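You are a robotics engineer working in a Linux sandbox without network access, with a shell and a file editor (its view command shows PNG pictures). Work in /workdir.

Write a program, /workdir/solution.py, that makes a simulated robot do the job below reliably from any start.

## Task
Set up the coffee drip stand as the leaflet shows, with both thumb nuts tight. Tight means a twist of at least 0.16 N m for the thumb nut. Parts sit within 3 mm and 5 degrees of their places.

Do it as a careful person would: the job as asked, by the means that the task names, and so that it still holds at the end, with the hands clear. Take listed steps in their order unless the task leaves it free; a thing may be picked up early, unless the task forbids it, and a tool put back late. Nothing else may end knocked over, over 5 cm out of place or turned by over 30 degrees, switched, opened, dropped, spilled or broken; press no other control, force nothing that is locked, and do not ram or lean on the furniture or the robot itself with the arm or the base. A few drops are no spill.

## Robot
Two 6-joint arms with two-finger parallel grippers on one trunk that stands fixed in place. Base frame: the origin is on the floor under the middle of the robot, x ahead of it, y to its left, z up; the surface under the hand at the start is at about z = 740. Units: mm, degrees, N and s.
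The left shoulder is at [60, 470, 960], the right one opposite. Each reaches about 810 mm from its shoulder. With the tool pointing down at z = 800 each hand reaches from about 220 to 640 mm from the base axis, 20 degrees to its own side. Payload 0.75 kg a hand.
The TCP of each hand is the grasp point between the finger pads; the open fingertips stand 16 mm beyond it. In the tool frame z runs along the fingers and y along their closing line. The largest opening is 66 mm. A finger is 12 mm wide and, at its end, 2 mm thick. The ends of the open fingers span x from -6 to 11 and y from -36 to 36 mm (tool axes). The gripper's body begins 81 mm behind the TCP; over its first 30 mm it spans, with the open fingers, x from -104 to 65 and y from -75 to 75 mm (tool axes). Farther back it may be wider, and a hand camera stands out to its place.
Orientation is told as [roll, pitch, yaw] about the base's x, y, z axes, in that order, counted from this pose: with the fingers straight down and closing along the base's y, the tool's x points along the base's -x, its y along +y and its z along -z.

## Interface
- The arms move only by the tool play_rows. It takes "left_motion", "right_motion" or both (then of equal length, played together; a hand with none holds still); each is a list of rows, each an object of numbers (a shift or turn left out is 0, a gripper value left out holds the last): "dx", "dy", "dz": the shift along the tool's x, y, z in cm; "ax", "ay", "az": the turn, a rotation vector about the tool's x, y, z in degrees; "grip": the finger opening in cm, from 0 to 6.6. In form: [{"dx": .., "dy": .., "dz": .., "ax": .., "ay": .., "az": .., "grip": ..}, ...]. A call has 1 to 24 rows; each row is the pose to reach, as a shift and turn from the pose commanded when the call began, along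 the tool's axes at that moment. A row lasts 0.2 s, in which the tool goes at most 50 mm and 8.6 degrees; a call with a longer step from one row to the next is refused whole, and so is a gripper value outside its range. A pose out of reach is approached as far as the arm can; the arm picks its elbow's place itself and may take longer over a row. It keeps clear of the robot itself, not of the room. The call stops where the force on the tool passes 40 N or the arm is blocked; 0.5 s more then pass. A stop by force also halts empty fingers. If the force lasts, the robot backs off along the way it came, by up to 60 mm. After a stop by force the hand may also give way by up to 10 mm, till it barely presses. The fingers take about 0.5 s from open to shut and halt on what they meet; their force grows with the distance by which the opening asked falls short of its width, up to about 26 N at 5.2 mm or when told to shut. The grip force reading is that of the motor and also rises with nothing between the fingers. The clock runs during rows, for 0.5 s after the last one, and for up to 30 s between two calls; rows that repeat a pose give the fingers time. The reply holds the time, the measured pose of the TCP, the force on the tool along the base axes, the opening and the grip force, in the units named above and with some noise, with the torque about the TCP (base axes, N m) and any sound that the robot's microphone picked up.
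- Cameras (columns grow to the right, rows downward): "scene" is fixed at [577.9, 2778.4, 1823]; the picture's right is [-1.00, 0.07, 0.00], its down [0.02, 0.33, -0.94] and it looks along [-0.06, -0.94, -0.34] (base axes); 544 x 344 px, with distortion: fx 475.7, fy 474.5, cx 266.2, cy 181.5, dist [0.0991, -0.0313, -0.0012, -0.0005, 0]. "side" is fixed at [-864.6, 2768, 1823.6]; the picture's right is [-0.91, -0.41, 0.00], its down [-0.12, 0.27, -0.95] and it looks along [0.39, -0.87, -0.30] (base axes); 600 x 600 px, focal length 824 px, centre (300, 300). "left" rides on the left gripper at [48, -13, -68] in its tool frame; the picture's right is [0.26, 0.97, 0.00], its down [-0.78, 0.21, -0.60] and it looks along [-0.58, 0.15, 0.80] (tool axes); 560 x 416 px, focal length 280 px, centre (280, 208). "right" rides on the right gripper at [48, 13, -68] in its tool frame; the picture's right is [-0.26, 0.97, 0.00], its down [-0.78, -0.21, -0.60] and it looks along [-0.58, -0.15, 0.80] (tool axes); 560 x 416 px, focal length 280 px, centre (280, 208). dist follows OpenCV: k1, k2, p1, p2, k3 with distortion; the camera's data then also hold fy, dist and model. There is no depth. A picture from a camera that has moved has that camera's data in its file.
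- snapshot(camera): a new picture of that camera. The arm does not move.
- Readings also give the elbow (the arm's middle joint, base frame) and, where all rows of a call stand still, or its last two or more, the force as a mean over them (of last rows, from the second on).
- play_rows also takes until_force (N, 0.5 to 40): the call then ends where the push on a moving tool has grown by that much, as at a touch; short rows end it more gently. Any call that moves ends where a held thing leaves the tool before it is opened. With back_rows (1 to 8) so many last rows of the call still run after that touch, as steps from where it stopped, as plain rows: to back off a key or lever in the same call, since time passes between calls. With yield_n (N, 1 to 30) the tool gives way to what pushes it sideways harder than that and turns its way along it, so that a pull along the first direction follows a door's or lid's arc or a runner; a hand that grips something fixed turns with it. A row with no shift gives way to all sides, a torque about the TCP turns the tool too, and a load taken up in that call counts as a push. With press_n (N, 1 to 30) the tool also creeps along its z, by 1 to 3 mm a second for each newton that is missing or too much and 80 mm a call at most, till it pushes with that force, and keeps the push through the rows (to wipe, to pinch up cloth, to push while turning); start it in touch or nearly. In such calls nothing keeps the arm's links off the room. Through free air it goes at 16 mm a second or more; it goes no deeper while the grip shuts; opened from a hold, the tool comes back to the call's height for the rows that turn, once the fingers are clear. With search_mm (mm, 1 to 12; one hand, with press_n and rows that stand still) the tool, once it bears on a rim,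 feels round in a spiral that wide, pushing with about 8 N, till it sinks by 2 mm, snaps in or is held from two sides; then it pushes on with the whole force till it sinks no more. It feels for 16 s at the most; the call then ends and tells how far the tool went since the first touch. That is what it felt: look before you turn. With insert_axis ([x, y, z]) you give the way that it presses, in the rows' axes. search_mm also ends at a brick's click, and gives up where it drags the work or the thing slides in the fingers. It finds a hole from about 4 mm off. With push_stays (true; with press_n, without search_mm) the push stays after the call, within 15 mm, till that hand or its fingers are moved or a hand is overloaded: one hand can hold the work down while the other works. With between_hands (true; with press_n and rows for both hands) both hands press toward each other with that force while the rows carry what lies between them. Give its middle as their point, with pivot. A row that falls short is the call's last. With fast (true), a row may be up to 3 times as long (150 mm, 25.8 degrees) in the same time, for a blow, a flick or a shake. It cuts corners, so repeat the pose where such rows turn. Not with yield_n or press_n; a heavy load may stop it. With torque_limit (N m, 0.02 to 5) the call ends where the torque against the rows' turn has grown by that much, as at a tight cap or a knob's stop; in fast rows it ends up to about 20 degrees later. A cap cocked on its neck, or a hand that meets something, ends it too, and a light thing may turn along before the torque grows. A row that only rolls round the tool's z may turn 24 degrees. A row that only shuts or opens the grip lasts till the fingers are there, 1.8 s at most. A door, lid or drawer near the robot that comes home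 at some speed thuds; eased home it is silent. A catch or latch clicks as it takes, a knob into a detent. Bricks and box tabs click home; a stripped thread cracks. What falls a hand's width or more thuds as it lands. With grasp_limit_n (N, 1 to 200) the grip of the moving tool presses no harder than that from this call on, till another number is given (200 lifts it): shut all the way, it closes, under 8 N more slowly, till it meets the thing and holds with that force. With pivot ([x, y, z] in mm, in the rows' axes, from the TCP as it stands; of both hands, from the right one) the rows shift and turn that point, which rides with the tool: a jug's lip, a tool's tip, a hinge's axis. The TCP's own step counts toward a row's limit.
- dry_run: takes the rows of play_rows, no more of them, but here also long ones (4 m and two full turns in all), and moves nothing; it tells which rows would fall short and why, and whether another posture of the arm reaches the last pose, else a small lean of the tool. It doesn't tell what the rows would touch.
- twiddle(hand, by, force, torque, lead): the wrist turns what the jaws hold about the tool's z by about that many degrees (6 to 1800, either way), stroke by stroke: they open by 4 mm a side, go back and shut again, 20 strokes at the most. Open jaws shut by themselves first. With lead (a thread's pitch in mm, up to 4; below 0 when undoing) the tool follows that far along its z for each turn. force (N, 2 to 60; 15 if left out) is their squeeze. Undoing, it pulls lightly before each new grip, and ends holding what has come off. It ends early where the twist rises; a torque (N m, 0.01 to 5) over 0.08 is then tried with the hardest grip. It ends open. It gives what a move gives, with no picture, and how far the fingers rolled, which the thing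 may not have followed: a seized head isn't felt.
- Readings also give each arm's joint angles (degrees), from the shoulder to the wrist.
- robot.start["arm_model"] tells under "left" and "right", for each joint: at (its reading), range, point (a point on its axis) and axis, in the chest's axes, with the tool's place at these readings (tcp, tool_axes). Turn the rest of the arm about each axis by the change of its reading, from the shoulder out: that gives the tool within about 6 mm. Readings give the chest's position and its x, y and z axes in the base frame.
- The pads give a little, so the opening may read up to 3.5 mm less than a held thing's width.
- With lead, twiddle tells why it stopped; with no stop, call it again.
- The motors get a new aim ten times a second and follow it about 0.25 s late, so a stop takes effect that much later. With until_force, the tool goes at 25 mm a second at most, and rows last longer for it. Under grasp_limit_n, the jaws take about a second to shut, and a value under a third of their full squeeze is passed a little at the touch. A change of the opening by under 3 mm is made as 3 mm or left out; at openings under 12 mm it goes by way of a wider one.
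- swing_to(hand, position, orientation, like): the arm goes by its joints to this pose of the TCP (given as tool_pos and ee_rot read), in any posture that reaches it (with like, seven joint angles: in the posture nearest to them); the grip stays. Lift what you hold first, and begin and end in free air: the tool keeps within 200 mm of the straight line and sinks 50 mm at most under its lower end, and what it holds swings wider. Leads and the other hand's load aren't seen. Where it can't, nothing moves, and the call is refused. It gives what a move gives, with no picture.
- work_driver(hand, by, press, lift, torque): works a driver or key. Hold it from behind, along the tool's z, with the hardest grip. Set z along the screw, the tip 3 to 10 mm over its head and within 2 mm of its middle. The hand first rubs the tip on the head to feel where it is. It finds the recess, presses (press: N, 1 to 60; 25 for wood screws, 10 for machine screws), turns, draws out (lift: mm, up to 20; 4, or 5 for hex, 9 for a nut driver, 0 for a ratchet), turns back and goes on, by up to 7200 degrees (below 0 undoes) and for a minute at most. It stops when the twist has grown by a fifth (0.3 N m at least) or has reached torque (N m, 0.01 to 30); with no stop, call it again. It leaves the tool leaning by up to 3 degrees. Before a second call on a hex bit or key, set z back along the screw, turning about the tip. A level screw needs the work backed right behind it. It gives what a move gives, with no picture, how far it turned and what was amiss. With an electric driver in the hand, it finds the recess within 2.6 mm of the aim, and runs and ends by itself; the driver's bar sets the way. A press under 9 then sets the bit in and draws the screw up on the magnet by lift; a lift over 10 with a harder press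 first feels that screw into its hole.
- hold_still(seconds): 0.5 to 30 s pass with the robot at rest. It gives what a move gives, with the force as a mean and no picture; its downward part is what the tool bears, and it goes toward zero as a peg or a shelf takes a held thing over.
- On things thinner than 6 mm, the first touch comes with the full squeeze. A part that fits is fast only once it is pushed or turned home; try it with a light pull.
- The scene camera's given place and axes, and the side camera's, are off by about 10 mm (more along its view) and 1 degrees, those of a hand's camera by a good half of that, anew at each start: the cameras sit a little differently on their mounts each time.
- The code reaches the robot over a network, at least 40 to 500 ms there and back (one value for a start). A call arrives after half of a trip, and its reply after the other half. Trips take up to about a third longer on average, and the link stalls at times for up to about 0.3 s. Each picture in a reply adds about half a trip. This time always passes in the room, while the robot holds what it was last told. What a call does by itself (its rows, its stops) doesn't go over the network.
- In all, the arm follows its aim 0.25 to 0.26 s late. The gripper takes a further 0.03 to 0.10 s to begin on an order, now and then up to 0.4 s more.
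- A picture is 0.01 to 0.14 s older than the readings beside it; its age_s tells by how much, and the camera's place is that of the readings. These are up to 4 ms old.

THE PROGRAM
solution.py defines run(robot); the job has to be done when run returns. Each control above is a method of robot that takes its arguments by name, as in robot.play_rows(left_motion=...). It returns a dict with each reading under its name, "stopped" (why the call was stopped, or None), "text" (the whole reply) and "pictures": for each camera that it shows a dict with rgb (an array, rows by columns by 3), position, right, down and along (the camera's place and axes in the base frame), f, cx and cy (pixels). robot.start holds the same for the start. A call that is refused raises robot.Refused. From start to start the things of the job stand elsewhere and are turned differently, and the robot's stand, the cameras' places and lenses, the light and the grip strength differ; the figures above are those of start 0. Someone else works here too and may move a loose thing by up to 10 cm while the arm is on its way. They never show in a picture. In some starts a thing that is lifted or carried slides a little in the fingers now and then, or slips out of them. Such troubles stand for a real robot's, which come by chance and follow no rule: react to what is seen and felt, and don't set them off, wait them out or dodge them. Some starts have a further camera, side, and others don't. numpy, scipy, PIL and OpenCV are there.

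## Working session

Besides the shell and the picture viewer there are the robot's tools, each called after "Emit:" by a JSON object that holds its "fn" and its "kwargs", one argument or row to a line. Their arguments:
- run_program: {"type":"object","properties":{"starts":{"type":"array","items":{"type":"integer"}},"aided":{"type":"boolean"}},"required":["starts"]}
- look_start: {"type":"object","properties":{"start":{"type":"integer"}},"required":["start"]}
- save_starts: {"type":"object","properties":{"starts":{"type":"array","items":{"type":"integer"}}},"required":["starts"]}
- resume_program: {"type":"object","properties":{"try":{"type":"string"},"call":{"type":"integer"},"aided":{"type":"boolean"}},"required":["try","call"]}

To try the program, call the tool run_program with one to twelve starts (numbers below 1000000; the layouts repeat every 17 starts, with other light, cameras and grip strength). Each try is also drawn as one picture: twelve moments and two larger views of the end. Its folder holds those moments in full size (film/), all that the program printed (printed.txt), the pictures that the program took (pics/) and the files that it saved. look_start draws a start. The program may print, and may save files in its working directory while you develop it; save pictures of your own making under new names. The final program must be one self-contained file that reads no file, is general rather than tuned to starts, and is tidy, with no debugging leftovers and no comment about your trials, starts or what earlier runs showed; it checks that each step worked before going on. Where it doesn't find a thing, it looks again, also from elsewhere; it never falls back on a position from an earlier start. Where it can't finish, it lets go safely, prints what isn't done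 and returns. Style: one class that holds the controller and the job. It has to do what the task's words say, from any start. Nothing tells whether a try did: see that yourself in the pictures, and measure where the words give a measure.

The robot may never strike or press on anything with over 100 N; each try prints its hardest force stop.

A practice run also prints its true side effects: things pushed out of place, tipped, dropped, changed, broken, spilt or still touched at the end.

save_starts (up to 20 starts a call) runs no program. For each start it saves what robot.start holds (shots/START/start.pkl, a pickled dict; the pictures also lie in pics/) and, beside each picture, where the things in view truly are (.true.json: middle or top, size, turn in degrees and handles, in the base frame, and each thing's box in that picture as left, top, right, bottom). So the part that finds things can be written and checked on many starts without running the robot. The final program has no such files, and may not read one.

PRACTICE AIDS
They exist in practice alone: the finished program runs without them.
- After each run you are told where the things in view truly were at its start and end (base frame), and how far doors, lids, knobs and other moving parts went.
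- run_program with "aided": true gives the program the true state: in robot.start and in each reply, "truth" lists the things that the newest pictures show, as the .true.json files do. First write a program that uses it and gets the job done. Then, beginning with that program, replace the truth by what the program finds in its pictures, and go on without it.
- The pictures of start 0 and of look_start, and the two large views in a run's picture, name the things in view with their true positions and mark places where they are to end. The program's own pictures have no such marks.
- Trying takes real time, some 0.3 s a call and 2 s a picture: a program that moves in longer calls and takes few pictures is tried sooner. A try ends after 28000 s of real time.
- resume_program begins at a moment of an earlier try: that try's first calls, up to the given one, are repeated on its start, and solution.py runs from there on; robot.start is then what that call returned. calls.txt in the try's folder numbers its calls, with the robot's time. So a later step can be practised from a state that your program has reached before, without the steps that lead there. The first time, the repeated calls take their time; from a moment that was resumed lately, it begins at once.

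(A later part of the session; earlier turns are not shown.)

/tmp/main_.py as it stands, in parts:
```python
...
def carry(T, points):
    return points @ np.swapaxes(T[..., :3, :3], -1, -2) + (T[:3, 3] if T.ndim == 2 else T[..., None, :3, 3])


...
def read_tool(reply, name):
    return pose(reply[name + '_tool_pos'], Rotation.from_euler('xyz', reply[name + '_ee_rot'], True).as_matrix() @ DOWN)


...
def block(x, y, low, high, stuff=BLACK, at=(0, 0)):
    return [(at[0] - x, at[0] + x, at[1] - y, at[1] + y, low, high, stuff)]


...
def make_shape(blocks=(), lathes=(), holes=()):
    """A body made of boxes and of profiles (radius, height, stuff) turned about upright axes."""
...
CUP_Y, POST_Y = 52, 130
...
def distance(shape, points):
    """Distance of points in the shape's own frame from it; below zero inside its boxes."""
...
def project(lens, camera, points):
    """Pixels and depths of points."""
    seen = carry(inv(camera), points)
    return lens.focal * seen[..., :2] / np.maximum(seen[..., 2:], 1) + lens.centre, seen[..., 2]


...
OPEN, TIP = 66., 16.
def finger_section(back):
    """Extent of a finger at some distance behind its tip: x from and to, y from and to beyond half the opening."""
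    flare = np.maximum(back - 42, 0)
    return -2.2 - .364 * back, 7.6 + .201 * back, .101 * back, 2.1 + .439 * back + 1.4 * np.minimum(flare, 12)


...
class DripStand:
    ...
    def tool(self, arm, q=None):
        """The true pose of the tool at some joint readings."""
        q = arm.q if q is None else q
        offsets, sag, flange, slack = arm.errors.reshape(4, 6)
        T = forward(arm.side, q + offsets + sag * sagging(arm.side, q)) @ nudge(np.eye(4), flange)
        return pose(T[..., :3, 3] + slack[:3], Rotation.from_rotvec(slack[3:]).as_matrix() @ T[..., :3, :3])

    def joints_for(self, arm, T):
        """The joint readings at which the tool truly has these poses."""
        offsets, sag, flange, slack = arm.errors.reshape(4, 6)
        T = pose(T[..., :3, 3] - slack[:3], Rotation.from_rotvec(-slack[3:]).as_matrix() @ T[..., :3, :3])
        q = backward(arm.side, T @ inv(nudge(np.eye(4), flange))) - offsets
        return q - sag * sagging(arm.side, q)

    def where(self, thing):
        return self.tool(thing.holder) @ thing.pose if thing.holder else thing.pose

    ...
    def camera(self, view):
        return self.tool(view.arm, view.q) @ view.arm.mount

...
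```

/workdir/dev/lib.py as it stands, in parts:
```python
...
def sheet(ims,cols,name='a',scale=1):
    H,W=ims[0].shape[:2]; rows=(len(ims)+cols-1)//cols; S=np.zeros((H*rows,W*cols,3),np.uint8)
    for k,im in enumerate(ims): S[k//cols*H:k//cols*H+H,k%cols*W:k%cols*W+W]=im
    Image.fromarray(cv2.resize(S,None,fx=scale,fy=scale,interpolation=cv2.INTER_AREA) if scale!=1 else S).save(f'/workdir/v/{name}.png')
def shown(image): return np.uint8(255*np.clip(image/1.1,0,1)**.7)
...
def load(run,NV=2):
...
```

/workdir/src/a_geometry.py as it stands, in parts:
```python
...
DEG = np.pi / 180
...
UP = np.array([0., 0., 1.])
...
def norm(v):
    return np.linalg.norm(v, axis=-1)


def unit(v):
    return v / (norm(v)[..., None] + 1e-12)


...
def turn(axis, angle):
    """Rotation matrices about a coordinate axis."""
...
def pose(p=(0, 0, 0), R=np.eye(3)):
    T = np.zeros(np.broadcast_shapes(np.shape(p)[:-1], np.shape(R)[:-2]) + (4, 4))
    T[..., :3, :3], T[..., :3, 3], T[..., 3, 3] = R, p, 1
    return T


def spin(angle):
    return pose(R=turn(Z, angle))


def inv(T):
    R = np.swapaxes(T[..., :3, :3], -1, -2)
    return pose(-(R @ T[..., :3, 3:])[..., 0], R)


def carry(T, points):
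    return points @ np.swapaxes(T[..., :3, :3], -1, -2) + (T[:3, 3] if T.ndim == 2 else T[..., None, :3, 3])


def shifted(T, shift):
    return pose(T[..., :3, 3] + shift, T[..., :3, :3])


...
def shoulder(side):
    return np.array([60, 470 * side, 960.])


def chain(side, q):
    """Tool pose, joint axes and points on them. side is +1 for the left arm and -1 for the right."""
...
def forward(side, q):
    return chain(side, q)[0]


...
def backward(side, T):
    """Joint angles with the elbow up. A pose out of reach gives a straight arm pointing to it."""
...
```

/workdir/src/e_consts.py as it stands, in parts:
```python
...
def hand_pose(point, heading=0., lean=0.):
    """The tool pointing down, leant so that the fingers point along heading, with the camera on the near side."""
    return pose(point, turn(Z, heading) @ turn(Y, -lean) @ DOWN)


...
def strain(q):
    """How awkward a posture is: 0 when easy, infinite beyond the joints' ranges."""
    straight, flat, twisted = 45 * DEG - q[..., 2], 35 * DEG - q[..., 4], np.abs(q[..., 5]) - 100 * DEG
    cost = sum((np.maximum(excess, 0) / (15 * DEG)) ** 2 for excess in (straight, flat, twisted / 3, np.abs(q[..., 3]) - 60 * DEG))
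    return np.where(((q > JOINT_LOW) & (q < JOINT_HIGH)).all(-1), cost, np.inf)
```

View /workdir/v/a.png

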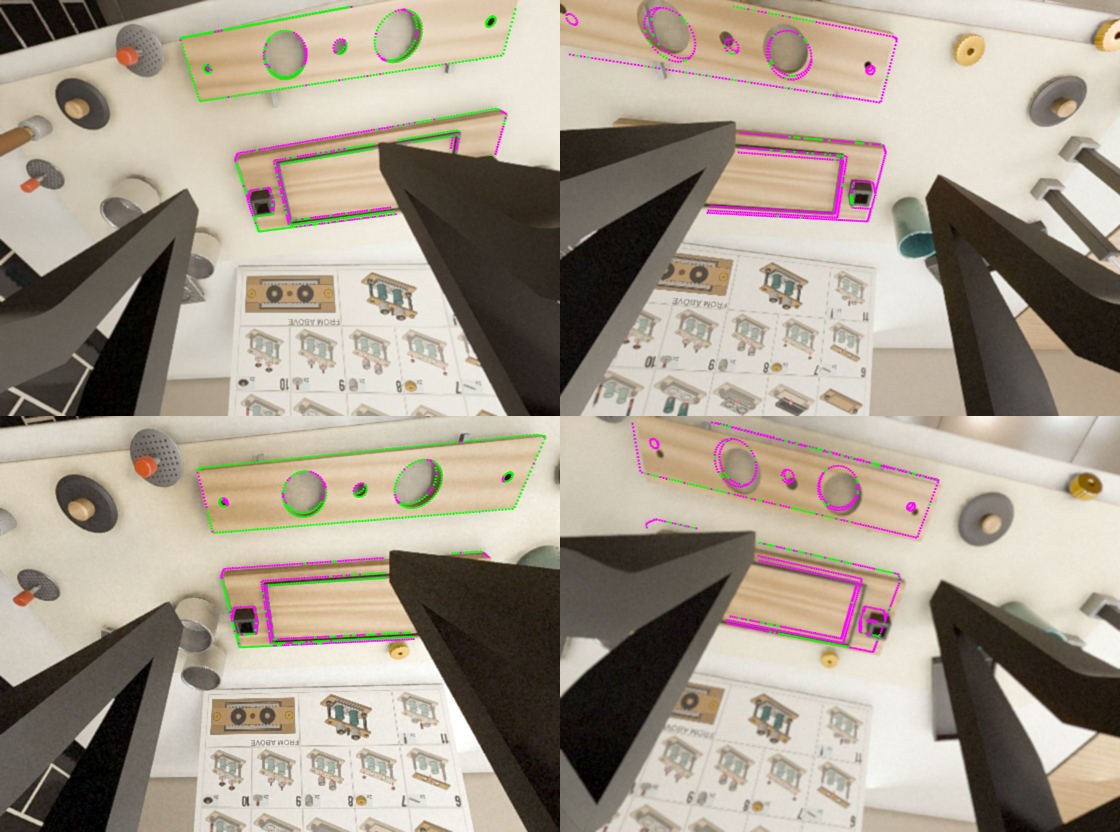

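```bash
cd /workdir && ls runs/007_start6 runs/007_start6/pics | head -50; python3 - <<'E'
import json,glob,collections
c=collections.Counter()
for f in glob.glob('/workdir/shots/*/pics/000_*.true.json'):
    L=json.load(open(f)); L=L.get('things',L) if isinstance(L,dict) else L
    for t in L: c[t['name']]+=1
print(c)
print(L[0])
E
sed -n 1,60p dev/hook1.py | tail -22
```

```text
runs/007_start6:
calls.txt
film
film.png
log.pkl
out.txt
pics
printed.txt
solution.py

runs/007_start6/pics:
000_left.json
000_left.png
000_right.json
000_right.png
000_scene.json
000_scene.png
000_side.json
000_side.png
005_left.json
005_left.png
007_left.json
007_left.png
010_left.json
010_left.png
012_left.json
012_left.png
014_left.json
014_left.png
017_left.json
017_left.png
020_right.json
020_right.png
023_right.json
023_right.png
025_right.json
025_right.png
028_right.json
028_right.png
030_right.json
030_right.png
032_right.json
032_right.png
116_left.json
116_left.png
118_left.json
118_left.png
121_left.json
121_left.png
Counter({'coffee beaker': 136, 'filter cup': 136, 'filter lid': 136, 'stand post': 136, 'thumb nut': 136, 'press disc': 132, 'drip pan': 68, 'drip grid': 68, 'stand bridge': 68, 'coffee brush': 68, 'prep board': 4})
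{'name': 'drip pan', 'centre': [673.0, 364.0, 757.0], 'size': [196.0, 90.0, 18.0], 'yaw': 160.0, 'tilt': 0, 'foot_top_z': [748.0, 766.0], 'box': [255, 217, 351, 291]}
            for x,y,z,hd,ln in((310,400,1010,0,-8),(290,230,1010,-10,-8),(400,90,1000,-30,0),(480,190,1020,-5,5),(560,300,1020,0,15),(460,420,1030,10,0)):
                go(a,hand_pose([x,y*s,z],hd*s*DEG,ln*DEG)); j.snap(a)
            go(a,hand_pose([300,400*s,1060]))
        if EXTRA:
            rng=np.random.default_rng(0)
            for T0 in(hand_pose([500,-150,950],.6,.3),hand_pose([380,-350,930],0,0)):
                go(R,T0)
                for k in range(5):
                    T=shifted(T0,np.r_[rng.normal(0,4,2),-30]); j.move(R,T,10); rep('down',R,T)
                    for i in range(3):
                        if i==2: T=shifted(T,np.r_[rng.normal(0,1,2),0])
                        j.move(R,T); rep(' again',R,T)
                    j.note(r.hold_still(seconds=2)); rep(' hold',R,T)
                    j.move(R,T0,10); rep('up',R,T0)
            go(R,hand_pose([420,-20,1000],0,0))
            for T in(hand_pose([420,270,1030],-90*DEG,50*DEG),hand_pose([330,200,1000],-60*DEG,55*DEG)):
                go(L,T); j.snap(L)
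            go(R,hand_pose([420,-20,1000],90*DEG,0)); j.snap(L)
            go(L,hand_pose([300,400,1060]))
            T=hand_pose([400,-200,1000]); j.note(r.swing_to(hand='right',position=[400,-200,1000],orientation=[0,0,0])); R.aim=T; rep('swing_to',R,T); print(j.reply['text'][:300],file=out)
            j.move(R,shifted(T,[0,0,-20])); rep('after',R,shifted(T,[0,0,-20]))
    finally: pickle.dump(r.log,open('log.pkl','wb')); out.close()
```

```bash
cd /workdir && cat >> src/e_consts.py <<'E'


# ---------------------------------------------------------------- room for the arms

def hand_balls(width):
    """The gripper as balls: centres in the tool's frame, radii, and the room that each should have."""
    balls = []
    for back, across in ((1.2, 4), (5, 3), (10, 3), (17, 3), (26, 3), (38, 3), (53, 2), (72, 2)):
        x0, x1, y0, y1 = finger_section(back)
        r = (y1 - y0) / 2
        balls += [(x, s * (width / 2 + y0 + r), TIP - back, r, 1.5 + back / 6)
                  for x in np.linspace(min(x0, -5) + r, x1 - r, across) for s in (-1, 1)]
    balls += [(48, y, -86, 22, 14) for y in (-13, 13)] + [(x, y, -104, 24, 14) for x in (-18, 10) for y in (-52, -18, 18, 52)]
    balls += [(x, y, -116, 32, 16) for x in (-72, -45) for y in (-14, 14)] + [(0, 0, z, 40, 18) for z in (-150, -195)]
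    return np.array(balls)
E
cat > dev/t5.py <<'E'
exec(open('/workdir/dev/lib.py').read())
j,V=load('007_start6',6)
L=pickle.load(open(f'/workdir/runs/007_start6/log.pkl','rb'))
snaps=[rep for n,kw,rep in L if n=='snapshot']
ims=[]
for v,rep in list(zip(V,snaps))[-3:]:
    R=j.arms[1]; 
    i=[k for k,(n,kw,r) in enumerate(L) if r is rep][0]; last=[r for n,kw,r in L[:i] if 'right_tool_pos' in r][-1]
    T=read_tool(last,'right'); B=hand_balls(66); C=j.camera(v)
    u,d=project(v.lens,C,carry(T,B[:,:3])); im=shown(v.image)
    for a,dd,r in zip(u,d,B[:,3]): cv2.circle(im,tuple(int(x) for x in a),int(280*r/dd),(0,255,0),1)
    ims.append(im)
sheet(ims,3)
E
python3 dev/t5.py
```

```text
(no output)
```

View /workdir/v/a.png

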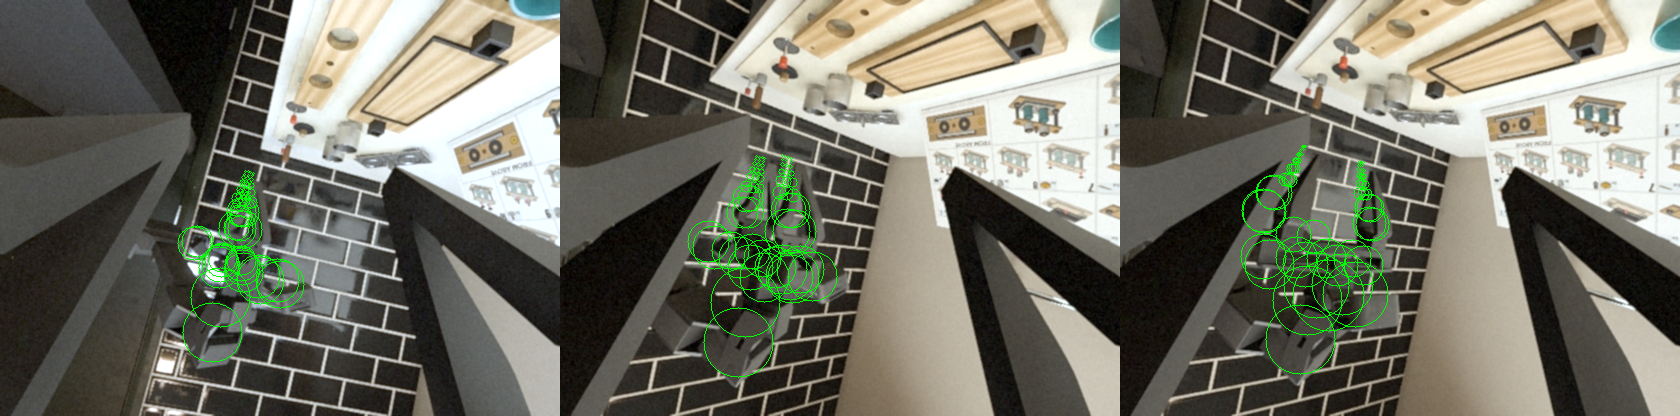

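```bash
cd /workdir && df -h . | tail -1 && python3 - <<'E'
import re
s=open('src/e_consts.py').read()
s=s[:s.index("# ---------------------------------------------------------------- room for the arms")]
s+='''# ---------------------------------------------------------------- room for the arms

# The board with its two rails, the counter and the walls, all told from the stand's base.
FIXTURES = make_shape(block(160, 430, -8, 0, at=(-30, 0)) + block(45, 4, 0, 8, at=(-142, -75)) + block(45, 4, 0, 8, at=(-142, 75))
                      + block(300, 900, -108, -8, at=(85, 0)) + block(600, 50, -108, 700, at=(-200, -650))
                      + block(50, 900, -108, 700, at=(435, 0)))
# The leaflet leans back somewhere in this space behind the base.
LEAFLET, LEAFLET_PLACE = make_shape(block(60, 300, -60, 320, at=(60, -10))), pose([150, 0, 0], turn(Y, 15 * DEG))


def gripper_balls():
    """The gripper as balls: centre, radius, the room that it should have, and the finger that it is on."""
    balls = []
    for back, across in ((1.2, 4), (5, 3), (10, 3), (17, 3), (26, 3), (38, 3), (53, 2), (72, 2)):
        x0, x1, y0, y1 = finger_section(back)
        r = (y1 - y0) / 2
        balls += [(x, s * (y0 + r), TIP - back, r, 1.5 + back / 6, s)
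                  for x in np.linspace(min(x0, -5) + r, x1 - r, across) for s in (-1, 1)]
    balls += [(48, y, -86, 22, 14, 0) for y in (-13, 13)]
    balls += [(x, y, -104, 24, 14, 0) for x in (-18, 10) for y in (-52, -18, 18, 52)]
    balls += [(x, y, z, 34, 16, 0) for x, z in ((-76, -120), (-48, -132)) for y in (-14, 14)]
    return np.array(balls + [(0, 0, z, 40, 18, 0) for z in (-150, -195)])


GRIPPER = gripper_balls()


def hand_balls(T, width):
    centres = GRIPPER[:, :3] + np.multiply.outer(np.multiply.outer(width, GRIPPER[:, 5] / 2), [0, 1, 0])
    return carry(T, centres), GRIPPER[:, 3], GRIPPER[:, 4]


def arm_balls(side, T, width, load=None):
    """Centres, radii and wanted room of balls that cover hand, forearm and load at these tool poses."""
    points = chain(side, backward(side, T))[2]
    forearm = points[..., 3:4, :] + np.linspace(.2, 1, 5)[:, None] * (points[..., 2:3, :] - points[..., 3:4, :])
    parts = [hand_balls(T, width), (forearm, np.full(5, 38), np.full(5, 20))]
    if load:
        rim = load.shape.points[::1 + len(load.shape.points) // 60]
        parts.append((carry(T @ load.pose, rim), np.ones(len(rim)), np.full(len(rim), 4)))
    centres, radii, wanted = zip(*parts)
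    return np.concatenate(centres, -2), np.concatenate(radii), np.concatenate(wanted)


def gaps(bodies, centres, reach):
    """Distance of points from the nearest body, reckoned only as far as reach."""
    points, gap = centres.reshape(-1, 3), np.broadcast_to(reach, centres.shape[:-1]).astype(float).ravel()
    for shape, T in bodies:
        local = carry(inv(T), points)
        near = np.flatnonzero((np.abs(local - shape.middle) - (shape.high - shape.middle) < gap[:, None]).all(1))
        if len(near):
            gap[near] = np.minimum(gap[near], distance(shape, local[near]))
    return gap.reshape(centres.shape[:-1])


def ball_gaps(centres, others):
    """Distance of points from the nearest of some balls."""
    squares = (centres ** 2).sum(-1)[..., None] + (others[0] ** 2).sum(-1)[..., None, :] - 2 * centres @ np.swapaxes(others[0], -1, -2)
    return (np.sqrt(np.abs(squares)) - others[1]).min(-1)


def crowding(share):
    """The cost of having only this share of the room that is wanted."""
    return np.where(share > -.2, 6 * np.maximum(1 - share, 0) ** 2, np.inf)


# ---------------------------------------------------------------- grips and seats

def make_grips(turns, depths, *spots):
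    """All grips on a kind of part. A spot is a point, a heading, the part's width there and a cost."""
    grips = [Record(pose=hand_pose(point, heading * DEG, lean * DEG) @ pose([-.5, 0, depth - TIP]), width=width,
                    cost=cost + (lean / 40) ** 2 + (max(depths) - depth) / 3)
             for point, heading, width, cost in spots for depth in depths for lean in np.arange(-22.5, 98, 7.5)]
    return Record(spins=spin(np.arange(turns) * 2 * np.pi / turns),
                  **{name: np.array([getattr(grip, name) for grip in grips]) for name in ('pose', 'width', 'cost')})


GRIPS = dict(
    pan=make_grips(2, (4, 6), *[((43.6, y, 13), heading, 2.2, (y / 35) ** 2) for y in (-40, -20, 0, 20, 40) for heading in (90, -90)],
                   *[((0, 96.9, 13), heading, 2.2, 2) for heading in (0, 180)]),
    grid=make_grips(2, (6, 10), ((0, 0, 28), 0, 4.4, 0), ((0, 0, 28), 90, 30.4, 4)),
    beaker=make_grips(24, (14,), ((0, 0, 58), 0, 56, 0), ((0, 0, 45), 0, 54, 1)),
    post=make_grips(4, (16,), *[((0, 0, z), 0, 15.4, cost) for z, cost in ((112, .3), (90, 0), (65, .3), (45, 1))]),
    bridge=make_grips(2, (7, 11), *[((0, y, 7), 90, 58.2, (y / 30) ** 2) for y in range(-80, 81, 20)]),
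    nut=make_grips(24, (4, 6.5), ((0, 0, 11), 0, 27.6, 0)),
    cup=make_grips(24, (14,), ((0, 0, 44), 0, 55.8, 0), ((0, 0, 34), 0, 55.8, 1)),
    disc=make_grips(24, (4, 7), ((0, 0, 32), 0, 13.7, 0)),
    lid=make_grips(24, (3.5, 6), ((0, 0, 20.5), 0, 18, 0)),
    brush=make_grips(24, (6, 10), ((0, 0, 70), 0, 17.7, 0), ((0, 0, 55), 0, 17.7, .5)))

# The leaflet's steps. For each kind: what it sits on, where along and how high on that, and how deep it sinks in.
STEPS = dict(pan=('base', [0], 18.3, 4.7), grid=('pan', [0], 2, 15.7), beaker=('grid', [-CUP_Y, CUP_Y], 14.2, 2.5),
             post=('base', [-POST_Y, POST_Y], 18.3, 22.7), bridge=('post', [0], 130, 24), nut=('post', [0], 142, 12),
             cup=('bridge', [-CUP_Y, CUP_Y], -.6, 12.6), disc=('cup', [0], 17, 41), lid=('cup', [0], 52, 6),
             brush=('bridge', [0], -19, 31))


def opened(width, room):
    return np.clip(width + 2 * room, 13, OPEN)


def backed(T, way):
    """The tool drawn back along its fingers."""
    return T @ pose(np.multiply.outer(way, -UP))
'''
open('src/e_consts.py','w').write(s)
s=open('src/a_geometry.py').read()
print(s.count('def carry'))
E
cat > src/j_planning.py <<'E'
    # ------------------------------------------------------------ planning

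    def other(self, arm):
        return self.arms[arm is self.arms[0]]

    def obstacles(self, but=None):
        """The furniture and all things that stand by themselves."""
        return [(FIXTURES, self.base.pose)] + [(thing.shape, thing.pose) for thing in self.things if not thing.holder and thing is not but]

    def pose_cost(self, arm, T, width, bodies, load=None, extra=0., mind_other=False):
        """The cost of tool poses by how near the arm comes to anything; infinite where it would touch."""
        centres, radii, wanted = arm_balls(arm.side, T, width, load)
        reach = radii + wanted + extra
        gap = gaps(bodies, centres, reach)
        if mind_other:
            other = self.other(arm)
            balls = arm_balls(other.side, self.tool(other), other.width, other.load)
            near = np.flatnonzero(norm(centres[:, :, None] [:, -1:] * 0 + centres[:, ::8, None] - balls[0][::4]).min((1, 2)) < 250)
            gap[near] = np.minimum(gap[near], ball_gaps(centres[near], balls))
        inside = (radii + 10 - gaps([(LEAFLET, self.base.pose @ LEAFLET_PLACE)], centres, radii + 10)).max(-1)
        return crowding(((gap - radii) / (wanted + extra)).min(-1)) + (inside / 20) ** 2

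    def holding_costs(self, arm, T, width, bodies, rise):
        """The cost of each tool pose for taking or leaving a part that has to rise so far."""
        cost = np.max([strain(self.joints_for(arm, at)) for at in (T, shifted(T, rise * UP), backed(T, 50))], 0)
        width, worst = np.broadcast_to(width, cost.shape), np.zeros(cost.shape)
        for way in (0, 12, 25, 50):
            fit = np.isfinite(cost + worst)
            if fit.any():
                worst[fit] = np.maximum(worst[fit], self.pose_cost(arm, backed(T[fit], way), width[fit], bodies))
        return cost + worst

    def grip_costs(self, arm, thing, W, room, rise):
        """The cost of each grip, in each turn of the part's symmetry, with the part at W."""
        grips = GRIPS[thing.kind]
        return self.holding_costs(arm, W @ grips.spins @ grips.pose[:, None], opened(grips.width, room)[:, None],
                                  self.obstacles(thing) + [(thing.shape, W)], rise)

    def way_costs(self, arm, ways, width):
        """The cost of ways through the air, each given by its stops as joint readings."""
        lengths = norm(np.diff(forward(arm.side, ways)[..., :3, 3], axis=1)) + 150 * norm(np.diff(ways, axis=1))
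        counts = np.int32(lengths.max(0) / 28) + 1
        q = np.concatenate([np.linspace(ways[:, k], ways[:, k + 1], count + 1, axis=1)[:, 1:] for k, count in enumerate(counts)], 1)
        cost = self.pose_cost(arm, self.tool(arm, q.reshape(-1, 6)), width, self.obstacles(), arm.load, 25, True).reshape(len(ways), -1)
        cost = np.where(np.isfinite(cost), cost, 200) ** 2
        return lengths.sum(1) / 150 + (cost * np.repeat(lengths / counts, counts, 1)).sum(1) / 30, np.sqrt(cost.max(1))

    def find_way(self, arm, goal, width):
        """The best of many ways to a tool pose that rise and draw in at both ends."""
        ends = np.array([self.tool(arm), goal])
        inward = unit((shoulder(arm.side) - ends[:, :3, 3]) * [1, 1, 0])
        for count, scale in ((24, 1), (80, 1.7)):
            draws = self.dice.random((count, 2, 2, 1)) * np.linspace(0, scale, count)[:, None, None, None] ** .5
            stops = self.joints_for(arm, shifted(ends, 180 * draws[:, :, 0] * UP + 130 * draws[:, :, 1] * inward))
            stops = stops[np.isfinite(strain(stops).sum(1)) | (np.arange(count) == 0)]
            ways = np.concatenate([np.tile(arm.q, (len(stops), 1, 1)), stops, np.tile(self.joints_for(arm, goal), (len(stops), 1, 1))], 1)
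            cost, worst = self.way_costs(arm, ways, width)
            if worst[cost.argmin()] < 4:
                break
        if worst[cost.argmin()] > 100:
            raise RuntimeError('there is no free way for the %s arm' % arm.name)
        return ways[cost.argmin(), 1:]

    def standoff(self, arm, T, width):
        """The tool drawn back from a grip until it is clear of things."""
        ways = np.arange(50, 140, 15.)
        poses = backed(T, ways)
        cost = strain(self.joints_for(arm, poses)) + self.pose_cost(arm, poses, width, self.obstacles(), extra=15) + ways / 60
        return poses[cost.argmin()]
E
python3 - <<'E'
s=open('/workdir/src/j_planning.py').read()
s=s.replace("norm(centres[:, :, None] [:, -1:] * 0 + centres[:, ::8, None] - balls[0][::4]).min((1, 2)) < 250","norm(centres[:, ::6, None] - balls[0][::4]).min((1, 2)) < 250")
open('/workdir/src/j_planning.py','w').write(s)
E
```

```text
/dev/vda        252G  3.4G   78G   5% /
1
```

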